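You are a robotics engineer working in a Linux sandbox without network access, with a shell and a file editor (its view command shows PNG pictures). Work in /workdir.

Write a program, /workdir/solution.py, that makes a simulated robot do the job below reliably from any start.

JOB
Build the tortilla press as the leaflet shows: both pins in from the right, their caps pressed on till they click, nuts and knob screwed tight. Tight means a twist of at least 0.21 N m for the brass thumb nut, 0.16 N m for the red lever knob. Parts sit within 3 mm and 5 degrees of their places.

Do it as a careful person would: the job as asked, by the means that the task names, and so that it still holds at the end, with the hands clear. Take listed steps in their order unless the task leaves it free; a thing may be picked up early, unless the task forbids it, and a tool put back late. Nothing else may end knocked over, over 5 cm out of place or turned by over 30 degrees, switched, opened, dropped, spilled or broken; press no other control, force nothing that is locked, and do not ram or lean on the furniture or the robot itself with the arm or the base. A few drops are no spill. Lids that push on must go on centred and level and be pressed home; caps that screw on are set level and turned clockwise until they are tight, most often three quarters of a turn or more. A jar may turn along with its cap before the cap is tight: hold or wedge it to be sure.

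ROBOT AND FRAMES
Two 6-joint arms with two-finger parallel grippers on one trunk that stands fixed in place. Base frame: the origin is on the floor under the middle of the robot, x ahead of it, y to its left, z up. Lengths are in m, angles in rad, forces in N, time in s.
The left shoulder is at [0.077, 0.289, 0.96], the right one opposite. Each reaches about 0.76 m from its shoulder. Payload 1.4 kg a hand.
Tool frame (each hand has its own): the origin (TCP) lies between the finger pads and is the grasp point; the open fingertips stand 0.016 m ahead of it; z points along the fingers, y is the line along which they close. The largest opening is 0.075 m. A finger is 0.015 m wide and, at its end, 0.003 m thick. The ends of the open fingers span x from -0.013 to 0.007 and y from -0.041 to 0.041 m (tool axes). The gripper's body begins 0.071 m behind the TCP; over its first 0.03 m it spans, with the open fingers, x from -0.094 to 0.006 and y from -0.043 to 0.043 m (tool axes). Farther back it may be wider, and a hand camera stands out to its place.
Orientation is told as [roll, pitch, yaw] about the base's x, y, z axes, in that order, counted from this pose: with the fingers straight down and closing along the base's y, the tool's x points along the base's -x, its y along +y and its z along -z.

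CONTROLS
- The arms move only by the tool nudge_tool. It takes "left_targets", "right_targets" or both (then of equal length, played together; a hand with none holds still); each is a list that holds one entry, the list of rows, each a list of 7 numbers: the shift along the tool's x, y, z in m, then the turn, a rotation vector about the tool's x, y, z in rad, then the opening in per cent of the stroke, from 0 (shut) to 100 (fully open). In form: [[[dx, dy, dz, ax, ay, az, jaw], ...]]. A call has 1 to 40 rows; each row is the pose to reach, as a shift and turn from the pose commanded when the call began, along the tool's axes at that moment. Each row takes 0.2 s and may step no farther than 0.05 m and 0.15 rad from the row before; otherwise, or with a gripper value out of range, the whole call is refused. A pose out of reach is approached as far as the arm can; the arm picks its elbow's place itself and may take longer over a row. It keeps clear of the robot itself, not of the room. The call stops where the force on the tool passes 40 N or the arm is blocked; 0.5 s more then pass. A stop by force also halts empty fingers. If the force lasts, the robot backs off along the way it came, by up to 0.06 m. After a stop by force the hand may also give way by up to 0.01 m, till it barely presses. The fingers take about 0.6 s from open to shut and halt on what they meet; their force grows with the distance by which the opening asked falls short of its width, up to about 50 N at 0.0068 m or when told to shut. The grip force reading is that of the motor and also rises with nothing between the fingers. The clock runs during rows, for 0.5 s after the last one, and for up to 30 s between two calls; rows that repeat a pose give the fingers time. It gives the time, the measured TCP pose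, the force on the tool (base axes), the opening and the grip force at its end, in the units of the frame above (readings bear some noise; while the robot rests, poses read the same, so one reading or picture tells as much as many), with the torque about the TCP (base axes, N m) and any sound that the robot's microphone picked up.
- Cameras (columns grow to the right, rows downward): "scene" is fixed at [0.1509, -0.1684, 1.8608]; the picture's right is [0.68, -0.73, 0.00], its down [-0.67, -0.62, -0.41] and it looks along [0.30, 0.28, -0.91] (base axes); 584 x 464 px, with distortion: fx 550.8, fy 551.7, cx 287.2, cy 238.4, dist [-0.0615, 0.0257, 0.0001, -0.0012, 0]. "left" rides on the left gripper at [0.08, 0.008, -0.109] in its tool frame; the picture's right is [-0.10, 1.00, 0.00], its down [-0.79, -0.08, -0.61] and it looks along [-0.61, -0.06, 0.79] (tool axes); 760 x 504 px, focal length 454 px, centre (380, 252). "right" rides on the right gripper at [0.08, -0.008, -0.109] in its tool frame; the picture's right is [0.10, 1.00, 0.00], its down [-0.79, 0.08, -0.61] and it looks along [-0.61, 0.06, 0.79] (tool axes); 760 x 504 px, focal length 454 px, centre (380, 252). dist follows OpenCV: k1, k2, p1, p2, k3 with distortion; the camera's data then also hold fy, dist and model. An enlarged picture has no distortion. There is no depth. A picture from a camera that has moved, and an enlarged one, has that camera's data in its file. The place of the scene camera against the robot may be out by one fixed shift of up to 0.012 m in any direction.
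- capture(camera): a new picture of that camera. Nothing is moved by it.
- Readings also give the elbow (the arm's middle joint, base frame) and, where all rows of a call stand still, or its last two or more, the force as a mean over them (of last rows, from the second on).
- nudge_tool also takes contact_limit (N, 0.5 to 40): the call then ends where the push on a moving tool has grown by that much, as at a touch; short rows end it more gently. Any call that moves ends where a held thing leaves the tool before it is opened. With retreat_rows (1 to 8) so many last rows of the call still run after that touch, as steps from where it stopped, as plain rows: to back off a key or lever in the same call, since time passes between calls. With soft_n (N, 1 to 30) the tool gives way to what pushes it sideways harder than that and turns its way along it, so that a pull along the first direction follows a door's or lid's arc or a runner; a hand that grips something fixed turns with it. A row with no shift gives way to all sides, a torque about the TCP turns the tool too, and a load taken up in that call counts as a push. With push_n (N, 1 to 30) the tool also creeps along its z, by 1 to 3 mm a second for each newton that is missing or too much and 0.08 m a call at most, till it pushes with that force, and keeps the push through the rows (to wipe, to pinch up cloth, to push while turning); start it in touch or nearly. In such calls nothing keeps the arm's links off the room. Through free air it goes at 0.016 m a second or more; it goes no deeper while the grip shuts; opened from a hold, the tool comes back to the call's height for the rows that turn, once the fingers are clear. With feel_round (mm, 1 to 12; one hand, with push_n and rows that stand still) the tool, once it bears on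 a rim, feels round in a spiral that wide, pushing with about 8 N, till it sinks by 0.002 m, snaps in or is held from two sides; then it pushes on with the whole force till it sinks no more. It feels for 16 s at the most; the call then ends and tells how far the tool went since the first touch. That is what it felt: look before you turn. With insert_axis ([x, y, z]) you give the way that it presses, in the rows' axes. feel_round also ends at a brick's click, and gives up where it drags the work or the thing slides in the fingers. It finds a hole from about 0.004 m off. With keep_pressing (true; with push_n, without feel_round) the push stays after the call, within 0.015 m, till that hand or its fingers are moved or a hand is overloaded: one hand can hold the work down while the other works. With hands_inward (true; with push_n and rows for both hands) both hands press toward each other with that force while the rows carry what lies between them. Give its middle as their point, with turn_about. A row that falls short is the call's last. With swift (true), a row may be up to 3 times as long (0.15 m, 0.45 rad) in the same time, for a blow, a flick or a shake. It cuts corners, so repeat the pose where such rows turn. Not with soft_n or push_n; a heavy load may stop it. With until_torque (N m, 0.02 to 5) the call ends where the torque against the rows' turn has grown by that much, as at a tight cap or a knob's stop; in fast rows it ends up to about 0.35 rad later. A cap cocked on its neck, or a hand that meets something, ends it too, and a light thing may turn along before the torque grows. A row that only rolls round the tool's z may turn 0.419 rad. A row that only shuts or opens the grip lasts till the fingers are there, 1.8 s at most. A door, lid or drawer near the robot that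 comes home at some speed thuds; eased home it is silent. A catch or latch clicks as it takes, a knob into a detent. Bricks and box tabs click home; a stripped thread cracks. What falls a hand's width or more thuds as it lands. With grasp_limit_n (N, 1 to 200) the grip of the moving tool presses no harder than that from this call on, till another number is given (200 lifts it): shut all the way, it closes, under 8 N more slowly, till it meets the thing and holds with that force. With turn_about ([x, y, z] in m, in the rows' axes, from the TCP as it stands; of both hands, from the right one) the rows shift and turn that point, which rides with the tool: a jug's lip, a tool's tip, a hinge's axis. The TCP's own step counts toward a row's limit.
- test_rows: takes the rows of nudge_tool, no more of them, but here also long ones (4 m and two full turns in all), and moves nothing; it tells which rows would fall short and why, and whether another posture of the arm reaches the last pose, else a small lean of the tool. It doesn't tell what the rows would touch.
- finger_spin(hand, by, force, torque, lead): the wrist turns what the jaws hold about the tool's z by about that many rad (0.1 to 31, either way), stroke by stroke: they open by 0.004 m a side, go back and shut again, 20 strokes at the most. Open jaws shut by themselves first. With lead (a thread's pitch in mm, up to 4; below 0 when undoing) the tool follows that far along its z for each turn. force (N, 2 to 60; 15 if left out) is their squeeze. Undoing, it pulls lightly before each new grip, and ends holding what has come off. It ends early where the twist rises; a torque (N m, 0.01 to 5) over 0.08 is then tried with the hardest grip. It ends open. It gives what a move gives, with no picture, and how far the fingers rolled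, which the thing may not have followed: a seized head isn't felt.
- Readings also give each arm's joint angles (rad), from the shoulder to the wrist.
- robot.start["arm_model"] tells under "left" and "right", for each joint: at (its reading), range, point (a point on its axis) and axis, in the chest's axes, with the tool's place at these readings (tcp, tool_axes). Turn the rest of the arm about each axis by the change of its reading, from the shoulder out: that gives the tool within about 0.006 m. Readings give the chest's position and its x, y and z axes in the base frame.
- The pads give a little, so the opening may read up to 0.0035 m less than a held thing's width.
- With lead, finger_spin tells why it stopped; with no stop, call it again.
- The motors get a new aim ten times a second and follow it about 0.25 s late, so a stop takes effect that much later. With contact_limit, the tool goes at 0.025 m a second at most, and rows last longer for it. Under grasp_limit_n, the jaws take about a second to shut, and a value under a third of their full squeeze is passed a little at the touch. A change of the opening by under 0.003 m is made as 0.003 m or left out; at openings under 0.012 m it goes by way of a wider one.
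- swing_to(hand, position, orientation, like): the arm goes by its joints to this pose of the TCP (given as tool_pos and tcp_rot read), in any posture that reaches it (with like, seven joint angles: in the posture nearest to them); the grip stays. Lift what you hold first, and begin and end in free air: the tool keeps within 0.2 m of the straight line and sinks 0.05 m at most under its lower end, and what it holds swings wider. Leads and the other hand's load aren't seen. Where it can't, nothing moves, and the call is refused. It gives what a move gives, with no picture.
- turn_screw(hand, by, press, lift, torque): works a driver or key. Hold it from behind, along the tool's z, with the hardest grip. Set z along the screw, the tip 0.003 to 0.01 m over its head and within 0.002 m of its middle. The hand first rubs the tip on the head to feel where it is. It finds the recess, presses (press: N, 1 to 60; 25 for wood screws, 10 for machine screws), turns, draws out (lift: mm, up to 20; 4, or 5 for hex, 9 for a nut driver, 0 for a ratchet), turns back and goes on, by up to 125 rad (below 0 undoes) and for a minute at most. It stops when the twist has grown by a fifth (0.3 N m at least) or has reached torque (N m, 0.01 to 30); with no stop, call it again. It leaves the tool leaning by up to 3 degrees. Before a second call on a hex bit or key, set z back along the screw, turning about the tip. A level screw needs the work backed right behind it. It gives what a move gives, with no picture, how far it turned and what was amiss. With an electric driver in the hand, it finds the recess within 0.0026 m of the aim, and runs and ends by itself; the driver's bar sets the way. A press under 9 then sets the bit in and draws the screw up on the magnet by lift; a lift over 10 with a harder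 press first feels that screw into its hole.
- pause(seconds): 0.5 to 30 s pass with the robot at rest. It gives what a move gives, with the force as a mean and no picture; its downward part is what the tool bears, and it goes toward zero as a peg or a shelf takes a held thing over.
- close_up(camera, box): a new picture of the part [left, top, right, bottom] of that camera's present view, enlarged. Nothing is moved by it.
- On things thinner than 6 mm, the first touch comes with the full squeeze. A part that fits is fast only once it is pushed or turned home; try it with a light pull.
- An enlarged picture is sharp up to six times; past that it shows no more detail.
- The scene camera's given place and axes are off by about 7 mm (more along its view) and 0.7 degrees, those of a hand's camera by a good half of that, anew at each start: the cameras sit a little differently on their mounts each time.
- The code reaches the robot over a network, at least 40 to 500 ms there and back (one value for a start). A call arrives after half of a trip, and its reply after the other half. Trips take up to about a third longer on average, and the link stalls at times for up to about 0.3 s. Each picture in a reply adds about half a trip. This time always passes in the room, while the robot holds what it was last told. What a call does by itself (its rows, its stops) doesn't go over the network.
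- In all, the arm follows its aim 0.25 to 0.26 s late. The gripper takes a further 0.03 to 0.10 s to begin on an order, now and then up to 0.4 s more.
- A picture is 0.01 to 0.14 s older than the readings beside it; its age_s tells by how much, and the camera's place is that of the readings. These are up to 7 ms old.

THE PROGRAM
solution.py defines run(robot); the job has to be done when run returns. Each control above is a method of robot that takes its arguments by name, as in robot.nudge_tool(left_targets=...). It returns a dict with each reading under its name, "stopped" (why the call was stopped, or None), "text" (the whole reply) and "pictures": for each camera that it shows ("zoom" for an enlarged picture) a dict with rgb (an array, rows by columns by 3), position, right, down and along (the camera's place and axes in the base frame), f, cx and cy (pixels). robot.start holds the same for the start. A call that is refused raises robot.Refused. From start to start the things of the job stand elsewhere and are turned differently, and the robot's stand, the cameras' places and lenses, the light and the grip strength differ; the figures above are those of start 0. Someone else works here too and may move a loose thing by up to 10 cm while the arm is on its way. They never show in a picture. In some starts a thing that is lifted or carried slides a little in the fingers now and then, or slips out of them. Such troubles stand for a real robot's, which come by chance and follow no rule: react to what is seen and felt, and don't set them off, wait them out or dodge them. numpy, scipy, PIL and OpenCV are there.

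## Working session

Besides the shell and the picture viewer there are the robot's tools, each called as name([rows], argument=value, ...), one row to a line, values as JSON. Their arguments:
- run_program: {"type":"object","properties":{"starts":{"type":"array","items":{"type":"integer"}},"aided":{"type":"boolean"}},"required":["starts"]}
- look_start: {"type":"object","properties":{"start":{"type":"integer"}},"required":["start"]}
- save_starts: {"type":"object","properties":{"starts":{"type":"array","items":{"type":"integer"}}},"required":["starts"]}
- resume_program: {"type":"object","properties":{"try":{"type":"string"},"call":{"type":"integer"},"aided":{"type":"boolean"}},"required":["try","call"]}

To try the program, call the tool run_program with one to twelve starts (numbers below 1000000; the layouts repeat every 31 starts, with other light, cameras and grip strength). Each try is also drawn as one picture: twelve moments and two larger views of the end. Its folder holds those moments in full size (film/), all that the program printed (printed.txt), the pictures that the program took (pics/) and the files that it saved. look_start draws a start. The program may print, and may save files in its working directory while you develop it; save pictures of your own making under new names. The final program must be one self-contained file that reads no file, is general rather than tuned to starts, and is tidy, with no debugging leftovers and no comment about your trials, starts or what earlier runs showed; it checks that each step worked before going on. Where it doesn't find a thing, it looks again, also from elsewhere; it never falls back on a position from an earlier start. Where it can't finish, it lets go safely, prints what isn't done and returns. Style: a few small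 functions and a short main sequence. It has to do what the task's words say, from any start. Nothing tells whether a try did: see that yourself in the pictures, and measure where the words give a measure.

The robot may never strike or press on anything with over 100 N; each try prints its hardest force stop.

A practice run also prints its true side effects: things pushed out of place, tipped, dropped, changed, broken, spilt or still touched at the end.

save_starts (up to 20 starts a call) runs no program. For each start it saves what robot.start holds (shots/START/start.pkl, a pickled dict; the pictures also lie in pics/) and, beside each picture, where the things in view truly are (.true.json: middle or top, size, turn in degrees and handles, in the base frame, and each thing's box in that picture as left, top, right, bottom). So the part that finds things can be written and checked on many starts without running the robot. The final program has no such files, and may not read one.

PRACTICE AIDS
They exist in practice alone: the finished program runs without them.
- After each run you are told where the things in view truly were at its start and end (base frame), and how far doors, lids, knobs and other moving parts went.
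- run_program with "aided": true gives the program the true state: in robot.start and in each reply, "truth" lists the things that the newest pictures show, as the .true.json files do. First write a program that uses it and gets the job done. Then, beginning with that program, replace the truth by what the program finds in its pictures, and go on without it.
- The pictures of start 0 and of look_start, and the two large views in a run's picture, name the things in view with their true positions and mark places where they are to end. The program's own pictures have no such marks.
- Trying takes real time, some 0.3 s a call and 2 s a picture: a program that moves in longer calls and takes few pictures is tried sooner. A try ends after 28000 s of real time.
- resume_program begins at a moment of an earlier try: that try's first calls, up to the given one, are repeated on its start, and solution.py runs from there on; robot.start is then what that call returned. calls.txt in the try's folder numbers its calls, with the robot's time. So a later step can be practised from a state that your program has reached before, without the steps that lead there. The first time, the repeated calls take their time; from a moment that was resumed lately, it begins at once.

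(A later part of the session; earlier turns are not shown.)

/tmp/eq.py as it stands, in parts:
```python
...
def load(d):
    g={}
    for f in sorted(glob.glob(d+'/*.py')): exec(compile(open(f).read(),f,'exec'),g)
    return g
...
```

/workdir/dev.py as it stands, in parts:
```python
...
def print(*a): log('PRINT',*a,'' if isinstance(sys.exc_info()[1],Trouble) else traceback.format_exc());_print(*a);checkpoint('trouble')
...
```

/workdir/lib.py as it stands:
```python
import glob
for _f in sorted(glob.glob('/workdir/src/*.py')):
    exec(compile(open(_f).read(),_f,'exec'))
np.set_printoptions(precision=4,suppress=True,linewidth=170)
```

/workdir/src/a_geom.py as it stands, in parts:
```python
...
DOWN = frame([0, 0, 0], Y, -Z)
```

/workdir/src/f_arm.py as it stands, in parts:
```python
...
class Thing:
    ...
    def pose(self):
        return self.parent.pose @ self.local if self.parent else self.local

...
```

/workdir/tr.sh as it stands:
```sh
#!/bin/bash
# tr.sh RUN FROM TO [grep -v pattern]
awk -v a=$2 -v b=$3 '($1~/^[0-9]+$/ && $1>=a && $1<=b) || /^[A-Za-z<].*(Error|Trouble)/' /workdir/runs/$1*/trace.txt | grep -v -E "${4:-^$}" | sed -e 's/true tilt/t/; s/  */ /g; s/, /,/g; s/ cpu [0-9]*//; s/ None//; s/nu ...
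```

```bash
cd /workdir && cat src/a_geom.py src/b_kin.py src/c_shape.py
```

```text
"""Builds the tortilla press with two soft arms, guided by the cameras on their hands.

Models of the parts are fitted to the edges in each picture. One Kalman filter holds the poses of the
parts together with the errors of the arms and cameras. Grasps, regrasps and paths are planned on it.
"""
from contextlib import suppress
from functools import cache, partial
from itertools import product

import cv2
import numpy as np
from scipy.linalg import block_diag
from scipy.spatial import ConvexHull
from scipy.spatial.distance import cdist
from scipy.spatial.transform import Rotation

X, Y, Z = np.eye(3)
MM, DEG = .001, np.pi / 180
BOTH = (-1, 1)
TABLE, BOARD = .74, .748
PITCH, THREAD = .00125, .0065
RANDOM = np.random.default_rng(0)


class Trouble(Exception):
    """A step did not work out."""


class FellShort(Trouble):
    """An arm could not reach as far as it was told."""


# ---------------------------------------------------------------- poses

def norm(v):
    return np.linalg.norm(v, axis=-1)


def dot(a, b):
    return (a * b).sum(-1, keepdims=True)


def unit(v):
    return v / np.maximum(norm(v), 1e-12)[..., None]


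def wrap(angle):
    return (angle + np.pi) % (2 * np.pi) - np.pi


def pose(shift=(0, 0, 0), turn=(0, 0, 0)):
    T = np.eye(4)
    T[:3, :3] = cv2.Rodrigues(np.array(turn, float))[0]
    T[:3, 3] = shift
    return T


def frame(origin, y, z):
    """The pose at origin with this z axis and, as nearly as may be, this y axis."""
    z = unit(np.array(z, float))
    x = unit(np.cross(y, z))
    T = np.tile(np.eye(4), x.shape[:-1] + (1, 1))
    T[..., :3, :] = np.stack(np.broadcast_arrays(x, np.cross(z, x), z, origin), axis=-1)
    return T


def spin(axis, angles, about=(0, 0, 0)):
    """The turn about an axis through a point, for each of the angles."""
    K = np.zeros((4, 4))
    K[:3] = np.c_[np.cross(np.eye(3), axis), np.cross(about, axis)]
    angles = np.asarray(angles)[..., None, None]
    return np.eye(4) + np.sin(angles) * K + (1 - np.cos(angles)) * (K @ K)


def inv(T):
    return np.linalg.inv(T)


def place(T, points):
    points = np.asarray(points)
    return points @ T[..., :3, :3].swapaxes(-1, -2) + (T[..., None, :3, 3] if points.ndim > 1 else T[..., :3, 3])


def twist(T):
    return np.r_[T[:3, 3], Rotation.from_matrix(T[:3, :3]).as_rotvec()]


def nudged(T, change):
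    return T @ pose(change[:3], change[3:])


def line(A, B, steps):
    return np.array([nudged(A, twist(inv(A) @ B) * k / steps) for k in range(1, steps + 1)])


def adjoint(T):
    R = T[:3, :3]
    return np.block([[R, np.cross(np.eye(3), T[:3, 3]) @ R], [0 * R, R]])


def spread(shift, turn):
    """The covariance of a pose, from standard deviations in mm and degrees."""
    return np.diag(np.r_[np.broadcast_to(shift, 3) * MM, np.broadcast_to(turn, 3) * DEG] ** 2)


DOWN = frame([0, 0, 0], Y, -Z)


# ---------------------------------------------------------------- arm kinematics
# Joint angles count from the posture with the upper arm upright and the tool straight down.

SHOULDER = {"left": np.array([.06, .3, .96]), "right": np.array([.06, -.3, .96])}
MOUNT = {"left": pose([.08, .008, -.109], [-.49679, -.54725, 1.60224]),
         "right": pose([.08, -.008, -.109], [-.53427, -.48408, 1.41584])}
POINTS = np.array([[0, 0, 0], [.02, 0, 0], [.02, 0, .264], [.265, 0, .324], [.265, 0, .25], [.265, 0, .2147]])
AXES = np.array([Z, Y, Y, Y, X, Z])
LIMITS = np.array([[-2.5, 2.5], [-1.536, 2.059], [-1.08, 1.483], [-3.107, -.035], [-1.536, 1.536], [-2.059, 2.059]])
TOOL = pose([.221, 0, .0837]) @ DOWN
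WRIST = place(inv(TOOL), POINTS[4])
MASSES = [0, 1.2, .9, .45, .4, .7]
CENTRES = np.array([[0, 0, 0], [.02, 0, .13], [.14, 0, .31], [.28, 0, .29], [.265, 0, .24], [.265, 0, .17]])
STIFFNESS = np.array([370, 370, 370, 14, 14, 13.])
FRICTION = np.array([.7, 1.5, 1, 5, 3.5, 3.5]) * 1e-3


def links(side, q):
    """The motion of each of the six links away from the rest posture."""
    chain = [pose(SHOULDER[side])]
    for j in range(6):
        chain.append(chain[-1] @ spin(AXES[j], q[..., j], POINTS[j]))
    return chain[1:]


def tool_pose(side, q):
    return links(side, q)[5] @ TOOL


def joint_twists(side, q):
    """For each joint, how it moves the tool: shift at the base's origin, then turn."""
    chain = links(side, q)
    axes = np.stack([T[..., :3, :3] @ axis for T, axis in zip(chain, AXES)], axis=-2)
    points = np.stack([place(T, point) for T, point in zip(chain, POINTS)], axis=-2)
    return np.concatenate([np.cross(points, axes), axes], axis=-1)


def wrench(point, force):
    return np.concatenate(np.broadcast_arrays(force, np.cross(point, force)), axis=-1)


def own_torques(side, q):
    """The torque that the arm's own weight puts on each joint."""
    weights = [wrench(place(T, c), -9.81 * m * Z) for T, c, m in zip(links(side, q), CENTRES, MASSES)]
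    return (joint_twists(side, q) * np.cumsum(weights[::-1], axis=0)[::-1]).sum(1)


def joints_for(side, T):
    """The elbow-up joint angles for tool poses; those out of reach give a stretched elbow."""
    x, y, z = np.moveaxis(place(T, WRIST) - SHOULDER[side], -1, 0)
    q1 = np.arctan2(y, x)
    R = spin(Z, -q1) @ T @ DOWN
    pitch = np.arctan2(R[..., 0, 2], R[..., 2, 2])
    r, h = np.hypot(x, y) - .02 + .074 * np.sin(pitch), z + .074 * np.cos(pitch)
    upper, fore = .264, np.hypot(.245, .06)
    bend = np.arccos(np.clip((r * r + h * h - upper ** 2 - fore ** 2) / (2 * upper * fore), -1, 1))
    q2 = np.arctan2(r, h) - np.arctan2(fore * np.sin(bend), upper + fore * np.cos(bend))
    q3 = bend - np.arctan2(.245, .06)
    q5, q6 = -np.arcsin(np.clip(R[..., 1, 2], -1, 1)), np.arctan2(R[..., 1, 0], R[..., 1, 1])
    return np.stack([q1, q2, q3, wrap(pitch - q2 - q3), q5, q6], axis=-1)


def room(q):
    """How far the joints stay from the nearest limit."""
    return np.minimum(q - LIMITS[:, 0], LIMITS[:, 1] - q).min(-1)


# ---------------------------------------------------------------- shapes, their outlines and what they hide

class Shape:
    """Boxes (low, high, bevel), rods (axis, end, lengths, radii, bevel), other convex solids (corners),
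    rims of holes or drawn rings (axis, middle, radius, facing) and plain edges (from, to), all in mm.
    The fault is how far off an edge may seem to lie."""

    def __init__(self, boxes=(), rods=(), hulls=(), rings=(), edges=(), grain=8, fault=.15):
        solids = [list(product(*zip(low, high))) for low, high, _ in boxes]
        solids += [rod_corners(*rod[:4]) for rod in rods] + list(hulls)
        solids = [ConvexHull(np.array(corners) * MM) for corners in solids]
        self.solids = [solid.points for solid in solids]
        self.planes = [np.unique(solid.equations.round(7), axis=0) for solid in solids]
        self.slack = [(.3 * part[-1] + .3) * MM for part in (*boxes, *rods)] + [-MM] * len(hulls)
        self.corners = np.concatenate(self.solids + [np.array(ends) * MM for ends in edges])
        self.middle = (self.corners.min(0) + self.corners.max(0)) / 2
        self.radius, self.fault = norm(self.corners - self.middle).max(), fault * MM
        self.skin = np.concatenate([surface(solid, grain * MM) for solid in solids] or [self.corners])
        rows = [row for box in boxes for row in box_edges(*box)] + [row for rod in rods for row in rod_edges(*rod)]
        rows += [circle(k, middle, r, [facing, 0], [facing, 0]) for k, middle, r, facing in rings]
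        rows += [flank(*np.array(ends), 0, 0, 1) for ends in edges]
        if rows:
            self.at, self.along, self.n1, self.n2, self.bevel, self.flank = map(np.concatenate, zip(*rows))
            self.row = np.repeat(np.arange(len(rows)), [len(row[0]) for row in rows])
            self.weight = np.bincount(self.row)[self.row] ** -.7

    def outline(self, eye):
        """Points, directions, weights and numbers of the edges that show to the eye; short edges tell the most."""
        view = unit(eye - self.at)
        faces = (dot(self.n1, view) > .04).astype(int) + (dot(self.n2, view) > .04)
        across, out = unit(np.cross(self.along, view)), unit(self.n1 + self.n2)
        way = np.where(faces == 2, out, across * np.sign(dot(across, out)))
        keep = (faces == 1) | (faces == 2) & (abs(dot(self.n1, self.n2) - .75) > .249)
        toward, (slope, rest) = np.cross(across, self.along), np.split(self.n1[:, :2], 2, axis=1)
        share = -slope * dot(self.along, view) / (dot(toward, view) + 1e-9)
        rim = slope * self.along + share * toward + np.sqrt(abs(rest ** 2 - share ** 2)) * self.flank * across
        keep = np.where(self.flank, abs(share) < rest, keep)[:, 0]
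        at = self.at + np.where(self.flank, rim, way) * self.bevel
        along = np.where(self.flank, np.cross(rim, view), self.along)
        return at[keep], along[keep], self.weight[keep], self.row[keep]

    def hides(self, points, eye):
        """Which of the points lie behind this shape."""
        hidden = np.zeros(len(points), bool)
        for planes, slack in zip(self.planes, self.slack):
            a = planes[:, :3] @ points.T + planes[:, 3:] + slack
            b = planes[:, :3] @ eye[:, None] + planes[:, 3:] + slack
            t = a / (a - b + 1e-12)
            hidden |= np.where(a > b, t, 0).max(0, initial=0) < np.where(a < b, t, 1).min(0, initial=1)
        return hidden

    def distance(self, points):
        """About how far each point lies outside the shape."""
        return np.min([(planes[:, :3] @ points.T + planes[:, 3:]).max(0) for planes in self.planes], axis=0)


def surface(solid, step):
    points = []
    for corners in solid.points[solid.simplices]:
        n = int(norm(corners - np.roll(corners, 1, 0)).max() / step * 1.5) + 1
        shares = np.array([(i, j, n - i - j) for i in range(n + 1) for j in range(n + 1 - i)]) / n
        points.append(shares @ corners)
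    points = np.concatenate([solid.points, *points])
    return points[np.unique(np.round(points / step), axis=0, return_index=True)[1]]


def rod_corners(k, end, lengths, radii):
    profile = np.outer(np.r_[0, lengths], np.eye(3)[k]) + np.outer(radii, np.eye(3)[k - 1])
    return place(spin(np.eye(3)[k], np.arange(16) * np.pi / 8), profile).reshape(-1, 3) + end


def stations(low, high, step=3):
    n = max(3, round((high - low) / step))
    return low + (np.arange(n) + .5) * (high - low) / n


def edge_row(at, along, n1, n2, bevel, side=0):
    """Points on the axis of an edge's rounding, and the faces that meet there."""
    vectors = [np.broadcast_to(v, at.shape) for v in (along, n1, n2)]
    return [at * MM, *vectors, np.ones((len(at), 1)) * bevel * MM, np.full((len(at), 1), side)]


def flank(a, b, first, last, side):
    """One side of the outline of a cone between two points, with its first and last radius."""
    slope, rest = normal = unit(np.array([first - last, norm(b - a)]))
    shares = stations(0, norm(b - a) / rest, 1.5)[:, None] * rest / norm(b - a)
    radii = (first + (last - first) * shares) / rest
    return edge_row(a + (b - a) * shares - unit(b - a) * slope * radii, unit(b - a), [*normal, 0], X, radii, side)


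def box_edges(low, high, bevel):
    ends = np.array([low, high], float) + [[bevel], [-bevel]]
    for k, a, b in np.ndindex(3, 2, 2):
        along, u, v = np.roll(np.eye(3), -k, axis=0)
        at = np.outer(stations(*ends[:, k]), along) + ends[a] * u + ends[b] * v
        yield edge_row(at, along, u * (2 * a - 1), v * (2 * b - 1), bevel)


def circle(k, middle, r, first, second, bevel=0):
    """A round edge between two faces, whose normals are given along the axis and away from it."""
    axis, u, v = np.roll(np.eye(3), -k, axis=0)
    angles = stations(0, 2 * np.pi, min(3 / r, .2))
    radial = np.outer(np.cos(angles), u) + np.outer(np.sin(angles), v)
    n1, n2 = (along * axis + away * radial for along, away in (first, second))
    return edge_row(middle + radial * r - (n1 + n2) / (1 + dot(n1, n2)) * bevel, np.cross(axis, radial), n1, n2, bevel)


def rod_edges(k, end, lengths, radii, bevel):
    lengths, radii = np.broadcast_arrays(np.r_[0, lengths], radii)
    middles = end + np.outer(lengths, np.eye(3)[k])
    normals = unit(np.r_[[[-1, 0]], np.c_[-np.diff(radii), np.diff(lengths)], [[1, 0]]])
    return ([circle(k, *corner, bevel) for corner in zip(middles, radii, normals, normals[1:])]
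            + [flank(*cone, side) for cone in zip(middles, middles[1:], radii, radii[1:]) for side in BOTH])


def finger(s):
    tip, waist, root = (list(product((front, 6.5), (0, s * thick), [z]))
                        for z, front, thick in ((15, -5.5, 1.9), (-13.5, -30, 6.5), (-52, -65, 22)))
    shape = Shape(hulls=[tip + waist, waist + root, list(product((-96, 7), (0, s * 22), (-72, -52)))], grain=6)
    shape.skin = shape.skin[RANDOM.random(len(shape.skin)) < .035 / norm(shape.skin - TIP * Z + 1e-9) - .1]
    return shape


def finger_edges(s):
    back = [(6.36, s * 1.89, 13), (6.52, s * 6.46, -13.46), (6.88, s * 22.13, -51.69)]
    return Shape(edges=[back[:2], back[1:], [(-6.12, s * -.85, 13.07), (-51.03, s * 1.78, -36.92)]])


TIP = .015
FINGER, FINGER_EDGES = ({s: make(s) for s in BOTH} for make in (finger, finger_edges))
PALM = Shape([((-96, -48, -90), (7, 48, -71), 0)], [(2, (-44, 0, -200), 112, 31, 0)], grain=18)
LENS = Shape([((64, -24, -126), (96, 24, -93), 0)], grain=14,
             hulls=[[*product((-20,), (-12, 12), (-175, -135)), *product((80,), (-18, 18), (-130, -108))]])
LIMBS = {1: Shape(rods=[(2, (20, 0, -30), 335, 48, 0), (1, (20, -70, 264), 140, 48, 0)], grain=35),
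         2: Shape(hulls=[[*rod_corners(0, (-20, 0, 264), 40, 46), *rod_corners(0, (265, 0, 324), 40, 42)]], grain=35),
         3: Shape([((230, -42, 215), (305, 42, 360), 0)], [(0, (300, 0, 255), 55, 36, 0)], grain=30)}


def hand_solids(T, width):
    return [(LENS, T), (PALM, T)] + [(FINGER[s], T @ pose(s * width / 2 * Y)) for s in BOTH]


def arm_solids(side, q, width):
    chain = links(side, q)
    return hand_solids(chain[5] @ TOOL, width) + [(shape, chain[j]) for j, shape in LIMBS.items()]
```

```bash
cd /workdir && ls runs/033_start16 | grep -v -E '^(p[0-9]+|cp_)' ; cat dev.py | head -150; grep PRINT runs/033_start16/trace.txt | cut -c1-140
```

```text
calls.pkl
calls.txt
film
film.png
looks.pkl
pics
printed.txt
solution.py
trace.txt
# ======== development tracing (never in the final file)
import pickle,time,os,sys,json,traceback,io
np.set_printoptions(precision=1,suppress=True,linewidth=200,floatmode='fixed')
NAMES={'press base':['base'],'pressing plate':['plate'],'pressure block':['block'],'lever fork':['fork'],'press lever':['lever'],'long pin':['long pin'],'short pin':['short pin'],'red pin cap':['first cap','second cap'],'brass thumb nut':['first nut','second nut'],'red lever knob':['knob']}
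class Dev: n=0;t=0;depth=0;cell=None;looks=[];out=None;truth={};calls=[];robot=None
def log(*a):
    Dev.out.write(f"{Dev.n:4d} {Dev.t:6.1f} "+' '*Dev.depth+' '.join(str(x) for x in a)+'\n');Dev.out.flush()
def things_of(t,T):
    if isinstance(t,dict):
        if 'name' in t: T.append(t)
        else:
            for v in t.values(): things_of(v,T)
    elif isinstance(t,list):
        for v in t: things_of(v,T)
    return T
class Spy:
    def __init__(s,robot): s.robot=robot;s.start=robot.start;s.Refused=robot.Refused
    def __getattr__(s,name):
        if name.startswith('__'): raise AttributeError(name)
        def call(**k):
            if Dev.t>CONFIG.get('cap',5200): raise KeyboardInterrupt
            try: r=getattr(s.robot,name)(**k)
            except s.robot.Refused as e: Dev.n+=1;log('REFUSED',name,e);raise
            Dev.n+=1;Dev.t=r.get('time',Dev.t);Dev.truth=things_of(r.get('truth'),[]) or Dev.truth
            Dev.calls.append((Dev.n,name,k,{a:b for a,b in r.items() if a not in('pictures','truth')}))
            if name in('capture','close_up'):
                Dev.pic=(Dev.n,r['pictures'][k['camera'] if name=='capture' else 'zoom']);Dev.saved=False
            else:
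                side=k.get('hand') or [a for a in('left','right') if a+'_targets' in k][0] if name!='pause' else 'left'
                rows=len(k[side+'_targets'][0]) if side+'_targets' in k else ''
                extra=[l for l in r['text'].splitlines() if not l.startswith(('time','left_','right_','chest','left joints','right joints'))]
                log('.',name[:5],side[0],rows,{a:b for a,b in k.items() if a not in('left_targets','right_targets','hand','position','like','orientation')} or '',
                    f"w{r[side+'_grip_width']*1e3:.1f} g{r[side+'_gripper_force']} F{r.get(side+'_mean force',r[side+'_contact_force'])} T{r[side+'_wrist_torque']}",'STOP '+str(r['stopped']) if r['stopped'] else '',*extra)
            return r
        return call
def truth_error(part):
    ts=[t for t in Dev.truth if part.name in NAMES.get(t['name'],())]
    if not ts or not part.known: return ''
    t=min(ts,key=lambda t:norm(part.middle-t['centre']))
    return f"err{(part.middle-t['centre'])*1e3} true tilt {t['tilt']} yaw {t['yaw']}"
def statics():
    out={}
    for k,v in globals().items():
        if isinstance(v,(Kind,Shape)): out[k]=v
        if isinstance(v,Kind): out[k+'.shape']=v.shape
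        if isinstance(v,dict) and k.isupper():
            for i,x in enumerate(v.values()):
                if isinstance(x,Shape): out[f'{k}.{i}']=x
    out.update({k:globals()[k] for k in('Cell','Arm','Thing','Belief','Grasp','Seat')})
    return out
class Saver(pickle.Pickler):
    def persistent_id(s,o):
        if isinstance(o,Spy): return 'robot'
        if isinstance(o,(Kind,Shape,type)): return next((k for k,v in statics().items() if v is o),None)
class Loader(pickle.Unpickler):
    def persistent_load(s,k): return Dev.robot if k=='robot' else statics()[k]
def checkpoint(tag):
    if not Dev.cell: return
    for arm in Dev.cell.arms: arm.reply={k:v for k,v in arm.reply.items() if k not in('pictures','truth')}
    with open(f'cp_{Dev.n}.pkl','wb') as f: Saver(f).dump((Dev.n,Dev.cell))
    log('== checkpoint',tag)
def short(x):
    if isinstance(x,Thing): return x.name
    if isinstance(x,Arm): return x.side
    if isinstance(x,Seat): return 'seat of '+x.part.name
    if isinstance(x,(bool,np.bool_,int,str)) or x is None: return str(x)
    if isinstance(x,float): return f'{x:.4g}'
    if isinstance(x,Station): return f'station({x.arm.side})'
    if isinstance(x,(list,tuple)) and len(x)<5: return '['+','.join(short(y) for y in x)+']'
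    return ''
def traced(name,cp=False):
    f=globals()[name]
    def g(*a,**k):
        if cp and Dev.cell: checkpoint(name)
        log('>',name,*[short(x) for x in a if short(x)]);Dev.depth+=1;t0=time.process_time()
        try: r=f(*a,**k)
        except Trouble as e: Dev.depth-=1;log('<',name,'TROUBLE',e);raise
        Dev.depth-=1
        seat=next((x for x in a if isinstance(x,Seat)),None)
        note=f'offset {seat.offset()*1e3} turn {twist(inv(seat.pose())@seat.part.pose)[3:]/DEG}' if seat and seat.part.known else ''
        if r is not None or note or time.process_time()-t0>3: log('<',name,short(r),note,f'cpu {time.process_time()-t0:.0f}')
        return r
    globals()[name]=g
for _n in 'fetch insert regrasp survey hunt search search_press snap inspect plan_fetch take_hold pick_up carry let_go put_down make_room watch press_together align drive park way_round press_cap screw_down verify recover tighten'.split():
    if _n in globals(): traced(_n)
for _n in 'centre_lever recheck place_part fit_pin fit_cap screw_on peck stroke set_aside free_hands locate'.split(): traced(_n)
traced('do_step',True);STEPS=[(*s[:4],globals()[s[4].__name__ if 0 else n]) for s,n in zip(STEPS,[s[4].__name__ for s in STEPS])]
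_print=print
def print(*a): log('PRINT',*a,'' if isinstance(sys.exc_info()[1],Trouble) else traceback.format_exc());_print(*a);checkpoint('trouble')
_track=track
def track(cell,arm,picture,thing,shape=None):
    before=inv(arm.camera.pose)@thing.pose
    fit=_track(cell,arm,picture,thing,shape)
    if not Dev.saved:
        Dev.saved=True;cv2.imwrite(f'p{Dev.pic[0]}.jpg',picture.rgb[...,::-1],[1,95])
    if thing.kind:
        Dev.looks.append(dict(n=Dev.pic[0],f=picture.f,c=picture.centre,camera=arm.camera.pose,name=thing.name,pose=thing.pose,fit=fit.pose,good=fit.good,tool=arm.pose,width=arm.width,all={p.name:p.pose for p in cell.parts.values() if p.known},truth=Dev.truth))
        if not fit.hidden: log('see' if fit.good else 'NOT',arm.side[0],thing.name,f'n{len(fit.edges.at)} sh{fit.share:.2f} m{fit.merit:.2f}',fit.change[:3]*1e3,fit.change[3:]/DEG,truth_error(thing))
    return fit
_settle=Arm.settle
def settle(self,T,within,point=(0,0,.01)):
    _settle(self,T,within,point);log(f'settled {self.miss(T,point)*1e3:.1f}')
Arm.settle=settle
_Cell=Cell.__init__
def init(self,robot):
    _Cell(self,robot);Dev.cell=self
    if CONFIG.get('cp'):
        Dev.n,cell=Loader(open('/workdir/runs/'+CONFIG['cp'],'rb')).load()
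        self.__dict__.update(cell.__dict__);self.arms[0].partner,self.arms[1].partner=self.arms[::-1]
        for a in self.arms: a.__dict__.setdefault('braced',None)
        for name,mate,local,force,_ in STEPS: self.seats.setdefault(self.parts[name],Seat(self.parts[name],self.parts[mate],local,force))
Cell.__init__=init
_run=run
def run(robot):
    global survey
    Dev.out=open('trace.txt','w');Dev.robot=Spy(robot)
    if CONFIG.get('cp'): survey=lambda cell:None
    if CONFIG.get('steps'): del STEPS[CONFIG['steps']:]
    try: (globals().get('experiment') or _run)(Dev.robot)
    except (Exception,KeyboardInterrupt): log(traceback.format_exc());print(traceback.format_exc()[-600:])
    checkpoint('end');pickle.dump(Dev.looks,open('looks.pkl','wb'));pickle.dump(Dev.calls,open('calls.pkl','wb'))
    print('calls',Dev.n,'time',Dev.t,'cpu',round(time.process_time()))
 207  425.6  PRINT long pin: the long pin is not home 
 233  505.8  PRINT long pin: the long pin is not home 
 261  586.0  PRINT long pin: the long pin is not home 
 851 2121.9  PRINT second nut: the fingers have lost the second nut 
 938 2439.3  PRINT second nut: the fingers have lost the second nut 
 998 2623.1  PRINT second nut: the fingers have lost the second nut 
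1326 3298.7  PRINT knob: the right arm was stopped 
1378 3468.2  PRINT knob: the knob was not found 
1428 3619.4  PRINT knob: the knob was not found 
1478 3788.0  PRINT knob: the knob was not found 
1528 3948.7  PRINT knob: the knob was not found 
1577 4103.9  PRINT knob: the knob was not found 
1627 4270.9  PRINT knob: the knob was not found 
1678 4453.0  PRINT knob: the knob was not found 
1728 4623.7  PRINT knob: the knob was not found 
1728 4623.7 PRINT Stopped: the knob could not be fitted. Not done: knob 
1729 4628.1 PRINT calls 1729 time 4628.1 cpu 671 NoneType: None
```

```bash
cd /workdir && cat show.py cp.py ed.py build.py; ls runs | tail -30
```

```text
"""show.py RUN n[:crop] ... : overlays of tracked parts on the pictures of these calls -> /tmp/m.png"""
from ov import *
from mont import mont
import sys,pickle
run=glob.glob('/workdir/runs/'+sys.argv[1]+'*')[0];looks=pickle.load(open(run+'/looks.pkl','rb'));K=dict(PARTS);ims=[]
for a in sys.argv[2:]:
    n,_,name=a.partition(':');raw=n.endswith('r');n=int(n.rstrip('r'));L=[l for l in looks if l['n']==n];l=L[-1]
    pic=Picture(dict(rgb=cv2.imread(f'{run}/p{n}.jpg')[...,::-1].copy(),f=l['f'],cx=l['c'][0],cy=l['c'][1]),l['camera'])
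    names=list(dict.fromkeys(x['name'] for x in L[::-1]));items=[] if raw else [(K[m].shape,l['all'][m]) for m in names]
    name=name.replace('_',' ')
    at=place(l['all'][name],K[name].lead) if name else None
    im=overlay(pic,items,hand_solids(l['tool'],l['width'])[1:],2 if name else 1,250 if name else None,at)
    im=np.ascontiguousarray(im);cv2.putText(im,str(n),(5,20),0,.7,(255,255,0),2);ims.append(im)
mont(ims,min(len(ims),3 if ims[0].shape[1]<600 else 2))
from lib import *
import pickle,sys
CONFIG={}
_src=open('/workdir/dev.py').read()
exec(_src[:_src.index('def short')])
def load_cp(run,n):
    return Loader(open(glob.glob(f'/workdir/runs/{run}*')[0]+f'/cp_{n}.pkl','rb')).load()[1]
np.set_printoptions(precision=3,suppress=True,linewidth=170,floatmode='maxprec')
def sub(f,a,b):
    f=glob.glob(f'/workdir/src/{f}_*.py')[0] if len(f)==1 else f
    s=open(f).read();assert s.count(a)>=1,(f,a);open(f,'w').write(s.replace(a,b,1))
def put(f,start,end,text):
    f=glob.glob(f'/workdir/src/{f}_*.py')[0]
    s=open(f).read();a=s.index(start);b=s.index(end,a+1) if end else len(s);open(f,'w').write(s[:a]+text+s[b:])
import glob
"""build.py -> final; build.py dev [key=value ...] [extra.py] -> traced"""
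import glob,sys
s='\n'.join(open(f).read().strip('\n')+'\n\n' for f in sorted(glob.glob('/workdir/src/*.py'))).rstrip('\n')+'\n'
if sys.argv[1:]:
    cfg={a.split('=')[0]:(int(v) if (v:=a.split('=')[1]).isdigit() else v) for a in sys.argv[1:] if '=' in a}
    s+=f'\n\nCONFIG={cfg!r}\n'+open('/workdir/dev.py').read()
    for f in sys.argv[1:]:
        if f.endswith('.py'): s+='\n\n'+open(f).read()
open('/workdir/solution.py','w').write(s)
print(len(s.splitlines()),'lines')
029_start43
029_start44
029_start45
029_start46
030_start62
030_start63
030_start64
030_start65
030_start67
030_start68
030_start69
030_start70
030_start72
030_start75
030_start76
030_start77
031_start63
032_start63
033_start16
033_start17
033_start18
033_start19
033_start20
033_start21
033_start22
033_start23
033_start24
033_start25
033_start26
033_start27
```

```bash
cd /workdir && W=170 ./tr.sh 033_start16 1290 1400 'see [lr] (base|plate|long|first|second|block|fork|short)' | head -150
```

```text
1290 3219.8 . r 2 w17.5 g55.7 F[-0.3,-16.7,1.6] T[0.09,-0.04,0.11] 
1291 3220.7 . l 2 w16.8 g55.9 F[0.4,8.3,2.6] T[-0.1,0.03,0.0] 
1292 3221.7 . r 2 w17.5 g56.3 F[-2.6,-14.7,2.9] T[0.03,-0.06,0.17] 
1293 3222.7 . l 2 w16.8 g56.3 F[0.2,5.6,5.0] T[-0.13,0.01,-0.03] 
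1294 3223.6 . r 2 w17.5 g55.4 F[-2.2,-11.6,3.0] T[-0.03,-0.03,0.1] 
1295 3224.6 . l 2 w16.8 g56.2 F[0.8,0.5,4.1] T[-0.14,0.01,-0.08] 
1296 3225.6 . r 2 w17.5 g55.9 F[-2.4,-5.8,1.7] T[-0.07,-0.05,0.13] 
1296 3225.6 < snap offset [ 0.5 -0.8 -6.9] turn [-0.2 -0.5 0.3]
1296 3225.6 > let_go left short pin
1297 3226.5 . l 2 w16.8 g55.9 F[-1.4,1.9,1.2] T[-0.16,-0.02,-0.06] 
1298 3227.9 . l 4 w33.8 g0.0 F[-0.96,0.09,0.41] T[0.01,0.02,0.02] 
1299 3229.5 . l 5 w33.8 g0.0 F[-0.1,-0.1,-1.1] T[0.03,-0.03,0.02] 
1300 3230.4 . r 2 w17.5 g56.0 F[1.1,-7.8,2.5] T[-0.01,0.01,0.16] 
1301 3231.4 . r 2 w17.5 g56.0 F[0.1,-8.9,0.1] T[0.12,0.01,0.1] 
1301 3231.4 > let_go right
1302 3232.4 . r 2 w17.5 g55.7 F[-1.5,-5.3,2.5] T[0.05,-0.01,0.12] 
1303 3233.7 . r 4 w34.5 g0.0 F[-0.87,-1.6,0.88] T[-0.02,0.01,0.03] 
1304 3235.5 . r 5 w34.5 g0.0 F[-0.5,-0.1,-1.2] T[-0.02,-0.02,0.0] 
1304 3235.5 < press_cap offset [ 0.7 -0.9 -7.1] turn [-0.1 -0.6 0.5]
1304 3235.5 < fit_cap offset [-0.0 0.0 0.0] turn [ 0.0 -0.0 0.0]
1304 3235.5 > verify seat of second cap
1304 3235.5 > inspect second cap
1304 3235.5 > park right
1305 3244.2 . r 40 w34.5 g0.1 F[0.07,0.01,-0.96] T[0.01,-0.01,0.02] 
1306 3250.3 . l 26 w33.8 g0.0 F[0.72,-0.52,-0.11] T[0.03,0.03,0.02] 
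1307 3250.3 > park right
1308 3256.4 . l 24 w33.8 g0.0 F[-0.09,-0.58,0.34] T[0.03,0.0,0.04] 
1309 3256.4 NOT l base n39 sh0.70 m0.29 [ 1.6 1.7 -0.9] [ 0.2 -0.2 -0.0] 
1309 3256.4 < inspect True
1309 3256.4 < verify offset [ 0.0 -0.1 -0.0] turn [ 0.0 -0.0 0.0]
1309 3256.4 < do_step offset [ 0.0 -0.1 -0.0] turn [ 0.0 -0.0 0.0]
1309 3256.4 == checkpoint do_step
1309 3256.4 > do_step seat of knob
1309 3256.4 > screw_on seat of knob
1309 3256.4 > place_part seat of knob
1309 3256.4 > fetch knob
1309 3256.4 > locate knob
1309 3256.4 > inspect knob
1309 3256.4 > park left
1310 3264.7 . l 37 w33.8 g0.1 F[0.1,0.17,-0.07] T[-0.02,-0.01,0.0] 
1311 3270.0 . r 22 w34.5 g0.0 F[-1.06,-0.56,0.1] T[0.02,-0.02,0.01] 
1312 3270.0 > recheck right knob
1312 3270.0 < recheck True
1312 3270.0 see r knob n95 sh0.75 m0.68 [-0.3 -0.1 0.2] [-0.1 0.1 0.0] 
1312 3270.0 > park left
1313 3277.9 . r 32 w34.5 g0.0 F[-1.08,0.39,0.2] T[-0.04,0.03,-0.05] 
1314 3277.9 > recheck right knob
1314 3277.9 < recheck False
1314 3277.9 see r knob n135 sh0.76 m0.72 [-0.8 0.7 -1.7] [-0.8 1.1 0.0] 
1314 3277.9 < inspect True
1314 3277.9 > make_room knob [,,]
1314 3277.9 > plan_fetch knob [station(left),station(right)]
1314 3277.9 < plan_fetch [[[station(right),station(right)],]]
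1314 3277.9 < make_room [[[station(right),station(right)],]]
1314 3277.9 > pick_up knob station(right)
1314 3277.9 > take_hold right knob
1314 3277.9 > park left
1315 3286.0 . r 33 w49.5 g0.0 F[0.33,0.1,-0.38] T[0.0,0.03,0.03] 
1316 3286.0 see r knob n101 sh0.72 m0.62 [ 0.0 -0.2 0.3] [-0.1 0.2 0.0] 
1317 3287.4 . r 3 w49.5 g0.1 F[0.3,0.4,0.1] T[-0.02,-0.01,-0.01] 
1318 3288.3 . r 2 w49.5 g0.1 F[-0.1,1.3,0.0] T[0.0,-0.01,-0.02] 
1319 3289.3 . r 2 w49.5 g0.1 F[0.1,0.3,-0.8] T[0.0,0.0,-0.02] 
1319 3289.3 settled 0.7
1320 3289.3 see r knob n99 sh0.73 m0.65 [ 0.3 -0.3 -0.1] [-0.1 0.3 0.0] 
1321 3290.4 . r 2 w49.5 g0.1 F[-0.4,-0.3,1.2] T[0.04,0.0,0.01] 
1321 3290.4 settled 1.2
1322 3291.8 . r 4 w32.0 g55.8 F[-0.91,-0.11,2.45] T[0.01,0.03,-0.01] 
1323 3293.0 . r 3 w32.0 g56.0 F[0.8,-0.1,-0.9] T[-0.01,-0.03,-0.02] 
1324 3294.3 . r 4 w32.0 g56.1 F[-0.7,0.6,-0.6] T[0.0,-0.01,-0.02] 
1324 3294.3 < fetch station(right)
1324 3294.3 > carry station(right)
1325 3294.3 see r knob n60 sh0.75 m0.65 [ 0.7 -0.5 0.2] [-0.8 2.7 -0.0] 
1326 3298.7 . r 40 w0.0 g43.3 F[-1.7,-0.3,0.2] T[0.0,0.03,0.02] STOP stopped in row 16 (right hand): the held thing left the tool; the commanded pose is now the measured 
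1326 3298.7 < carry TROUBLE the right arm was stopped
1326 3298.7 < place_part TROUBLE the right arm was stopped
1326 3298.7 < screw_on TROUBLE the right arm was stopped
1326 3298.7 PRINT knob: the right arm was stopped 
1326 3298.7 == checkpoint trouble
1326 3298.7 > free_hands seat of knob
1326 3298.7 > locate base
1326 3298.7 > inspect base
1326 3298.7 > park right
1327 3299.5 . swing r w0.0 g42.9 F[0.3,-0.6,0.0] T[-0.03,0.03,-0.01] 
1328 3305.5 . r 27 w0.0 g42.9 F[-0.53,0.55,-1.14] T[-0.03,0.02,-0.01] 
1329 3306.7 . swing l w33.8 g0.2 F[-0.7,0.4,-0.7] T[0.01,0.01,0.0] 
1330 3312.1 . l 24 w33.8 g0.1 F[-1.08,-0.04,-0.47] T[0.0,0.03,-0.03] 
1331 3312.1 > park right
1332 3320.8 . l 37 w33.8 g0.1 F[0.04,-0.08,0.5] T[0.01,0.02,0.02] 
1333 3320.8 < inspect True
1333 3320.8 > locate knob
1333 3320.8 > hunt knob
1333 3320.8 > park left
1334 3328.2 . l 33 w33.8 g0.1 F[0.51,0.48,0.39] T[0.0,-0.03,-0.02] 
1335 3333.1 . r 20 w0.0 g42.8 F[-0.44,0.47,-0.27] T[-0.05,-0.01,0.0] 
1336 3333.1 > search [] [knob]
1336 3333.1 < search False
1336 3333.1 > park left
1337 3336.6 . r 12 w0.0 g43.2 F[0.85,-0.88,0.52] T[0.02,-0.01,0.02] 
1338 3336.6 > search [] [knob]
1338 3336.6 < search False
1338 3336.6 > park left
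1339 3343.1 . r 27 w0.0 g43.1 F[-2.06,-0.56,-0.77] T[-0.01,0.02,-0.02] 
1340 3343.1 > search_press [] knob
1340 3343.1 < search_press False
1340 3343.1 > park left
1341 3353.3 . r 30 w0.0 g42.9 F[-1.04,-1.56,-0.19] T[0.05,0.02,-0.04] 
1342 3353.3 > search [] [knob]
1342 3353.3 < search False
1342 3353.3 > park left
1343 3358.7 . r 18 w0.0 g43.3 F[1.35,0.69,0.5] T[-0.05,0.03,0.02] 
1344 3358.7 > search [] [knob]
1344 3358.7 < search False
1344 3358.7 > park left
1345 3362.7 . r 13 w0.0 g43.2 F[-0.32,-0.22,-0.15] T[0.0,0.03,-0.02] 
1346 3362.7 > search [] [knob]
1346 3362.7 < search False
1346 3362.7 > park left
1347 3368.5 . r 20 w0.0 g43.6 F[-1.56,-2.39,-0.76] T[0.03,-0.03,-0.02] 
1348 3368.5 > search_press [] knob
1348 3368.5 < search_press False
1348 3368.5 > park left
1349 3377.8 . r 25 w0.0 g43.0 F[0.91,0.66,0.57] T[0.0,0.03,0.02] 
1350 3377.8 > search [] [knob]
1350 3377.8 < search False
1350 3377.8 > park left
1351 3384.3 . r 25 w0.0 g42.4 F[0.24,-0.34,-0.45] T[0.03,0.01,0.0] 
1352 3384.3 > search [] [knob]
1352 3384.3 < search False
1352 3384.3 > park left
1353 3389.2 . r 17 w0.0 g43.0 F[0.03,0.41,0.44] T[0.0,0.0,-0.02] 
1354 3389.2 > search [] [knob]
1354 3389.2 < search False
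1354 3389.2 > park left
1355 3395.5 . r 25 w0.0 g43.3 F[-0.55,-1.92,-0.34] T[0.01,-0.01,0.0] 
1356 3395.5 > search_press [] knob
1356 3395.5 < search_press False
1356 3395.5 > park right
1357 3407.6 . r 40 w0.0 g42.8 F[-0.2,-0.7,0.1] T[0.02,0.01,0.01] 
1358 3409.1 . r 5 w0.0 g42.7 F[-0.67,0.35,-0.17] T[-0.01,0.02,-0.01] 
1359 3418.0 . l 40 w33.8 g0.0 F[-0.06,0.45,0.0] T[-0.06,0.05,-0.01] 
1360 3418.0 > search [] [knob]
1360 3418.0 < search False
1360 3418.0 > park right
1361 3423.1 . l 16 w33.8 g0.2 F[0.34,0.08,0.01] T[0.01,-0.05,-0.01] 
1362 3423.1 > search [] [knob]
1362 3423.1 < search False
1362 3423.1 > park right
1363 3428.2 . l 18 w33.8 g0.0 F[-0.96,1.52,-0.15] T[-0.02,0.03,0.0] 
1364 3428.2 > search [] [knob]
1364 3428.2 < search False
```

View /workdir/runs/033_start16/film.png

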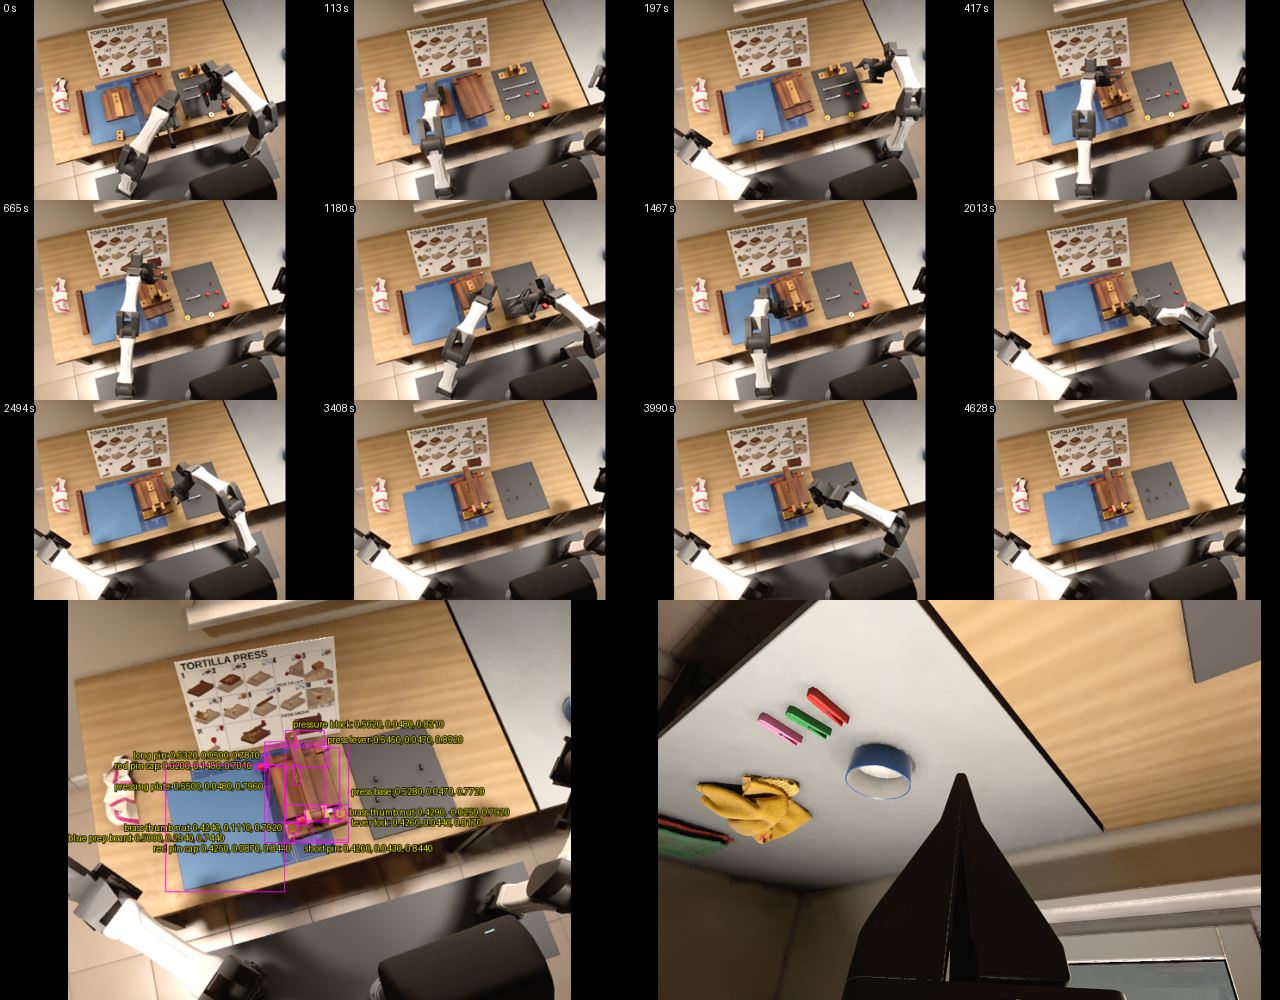

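```bash
cd /workdir && ls runs/033_start16/film; cat > t_.py <<'E'
from cp import *
calls=pickle.load(open('runs/033_start16/calls.pkl','rb'))
for n,name,k,r in calls:
    if 1321<=n<=1327 and name!='close_up' and name!='capture':
        print(n,name,r['right_tool_pos'],r['right_tcp_rot'],r['right_grip_width'])
        if n==1326:
            print(r['text'][:900])
            T=pose(prev['right_tool_pos'],Rotation.from_euler('xyz',prev['right_tcp_rot']).as_rotvec())@DOWN
            for i,row in enumerate(k['right_targets'][0]):
                P=T@pose(row[:3],row[3:6]);print(i,P[:3,3],P[:3,2])
        prev=r
E
OMP_NUM_THREADS=1 python t_.py
```

```text
00_0s.png
01_113s.png
02_197s.png
03_417s.png
04_665s.png
05_1180s.png
06_1467s.png
07_2013s.png
08_2494s.png
09_3408s.png
10_3990s.png
11_4628s.png
1321 nudge_tool [0.355, -0.3265, 0.7692] [-0.084, 0.574, 2.004] 0.0495
1322 nudge_tool [0.3558, -0.3261, 0.7692] [-0.084, 0.576, 2.003] 0.032
1323 nudge_tool [0.3558, -0.3265, 0.7805] [-0.082, 0.576, 2.003] 0.032
1324 nudge_tool [0.3565, -0.3261, 0.8024] [-0.081, 0.576, 2.006] 0.032
1326 nudge_tool [0.5431, -0.2331, 0.9359] [-0.89, -0.246, 1.222] 0.0
time: 3298.7
left_tool_pos: [0.2767, 0.4955, 1.0715]
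left_tcp_rot: [0.061, -0.417, 0.625]
left_contact_force: [0.2, 0.3, -0.3]
left_wrist_torque: [-0.07, -0.01, -0.02]
left_grip_width: 0.0338
left_gripper_force: 0.1
left_joint angles: [-0.707, -0.091, 0.0, 1.555, 1.255, 1.599, -0.077]
left_elbow: [0.0569, 0.2979, 1.2229]
right_tool_pos: [0.5431, -0.2331, 0.9359]
right_tcp_rot: [-0.89, -0.246, 1.222]
right_contact_force: [-1.7, -0.3, 0.2]
right_wrist_torque: [0.0, 0.03, 0.02]
right_grip_width: 0.0
right_gripper_force: 43.3
right_joint angles: [0.333, 0.337, 0.0, 1.934, 0.017, 1.951, -0.944]
right_elbow: [0.1619, -0.265, 1.2088]
right joints allow a turn about the tool's z of: [3.142, -1.047]
chest position: [-0.0, 0.0, 0.96]
chest axes: [[1.0, 0.0, 0.0], [0.0, 1.0, 0.0], [0.0, 0.0, 1.0]]
heard: thud
stopped in row 16 (right hand): the held thing left the tool; the commanded pose is now th
0 [ 0.359 -0.326  0.801] [ 0.311 -0.454 -0.835]
1 [ 0.364 -0.324  0.803] [ 0.325 -0.445 -0.835]
2 [ 0.373 -0.32   0.807] [ 0.346 -0.43  -0.834]
3 [ 0.385 -0.314  0.812] [ 0.377 -0.41  -0.831]
4 [ 0.4   -0.308  0.819] [ 0.415 -0.383 -0.825]
5 [ 0.418 -0.299  0.828] [ 0.462 -0.351 -0.814]
6 [ 0.439 -0.29   0.84 ] [ 0.516 -0.315 -0.797]
7 [ 0.45  -0.284  0.848] [ 0.545 -0.293 -0.785]
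8 [ 0.462 -0.278  0.856] [ 0.575 -0.273 -0.771]
9 [ 0.474 -0.272  0.865] [ 0.607 -0.25  -0.754]
10 [ 0.486 -0.266  0.875] [ 0.639 -0.229 -0.735]
11 [ 0.498 -0.259  0.886] [ 0.672 -0.204 -0.712]
12 [ 0.511 -0.253  0.898] [ 0.705 -0.181 -0.686]
13 [ 0.523 -0.245  0.912] [ 0.738 -0.155 -0.657]
14 [ 0.536 -0.238  0.926] [ 0.77  -0.132 -0.624]
15 [ 0.548 -0.231  0.942] [ 0.802 -0.105 -0.588]
16 [ 0.56  -0.223  0.959] [ 0.832 -0.082 -0.549]
17 [ 0.572 -0.215  0.978] [ 0.862 -0.055 -0.505]
18 [ 0.583 -0.207  0.998] [ 0.889 -0.032 -0.457]
19 [ 0.593 -0.2    1.02 ] [ 0.913 -0.006 -0.407]
20 [ 0.603 -0.192  1.041] [ 0.935  0.015 -0.354]
21 [ 0.61  -0.185  1.066] [ 0.953  0.039 -0.299]
22 [ 0.618 -0.177  1.09 ] [ 0.969  0.058 -0.241]
23 [ 0.623 -0.17   1.116] [ 0.98   0.081 -0.182]
24 [ 0.629 -0.164  1.142] [ 0.988  0.097 -0.12 ]
25 [ 0.631 -0.158  1.17 ] [ 0.991  0.118 -0.058]
26 [ 0.633 -0.152  1.197] [0.991 0.132 0.006]
27 [ 0.631 -0.147  1.226] [0.986 0.149 0.07 ]
28 [ 0.63  -0.142  1.255] [0.978 0.161 0.134]
29 [ 0.625 -0.138  1.283] [0.965 0.175 0.196]
30 [ 0.62  -0.134  1.312] [0.948 0.184 0.259]
31 [ 0.612 -0.131  1.34 ] [0.927 0.196 0.319]
32 [ 0.604 -0.128  1.368] [0.904 0.202 0.378]
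33 [ 0.607 -0.11   1.368] [0.892 0.24  0.383]
34 [ 0.619 -0.097  1.34 ] [0.906 0.265 0.329]
35 [ 0.631 -0.085  1.312] [0.918 0.288 0.274]
36 [ 0.639 -0.073  1.286] [0.924 0.309 0.226]
37 [ 0.647 -0.061  1.26 ] [0.927 0.33  0.177]
38 [ 0.653 -0.05   1.235] [0.928 0.349 0.131]
39 [ 0.658 -0.039  1.209] [0.927 0.366 0.084]
1327 swing_to [0.543, -0.2332, 0.936] [-0.89, -0.246, 1.22] 0.0
```

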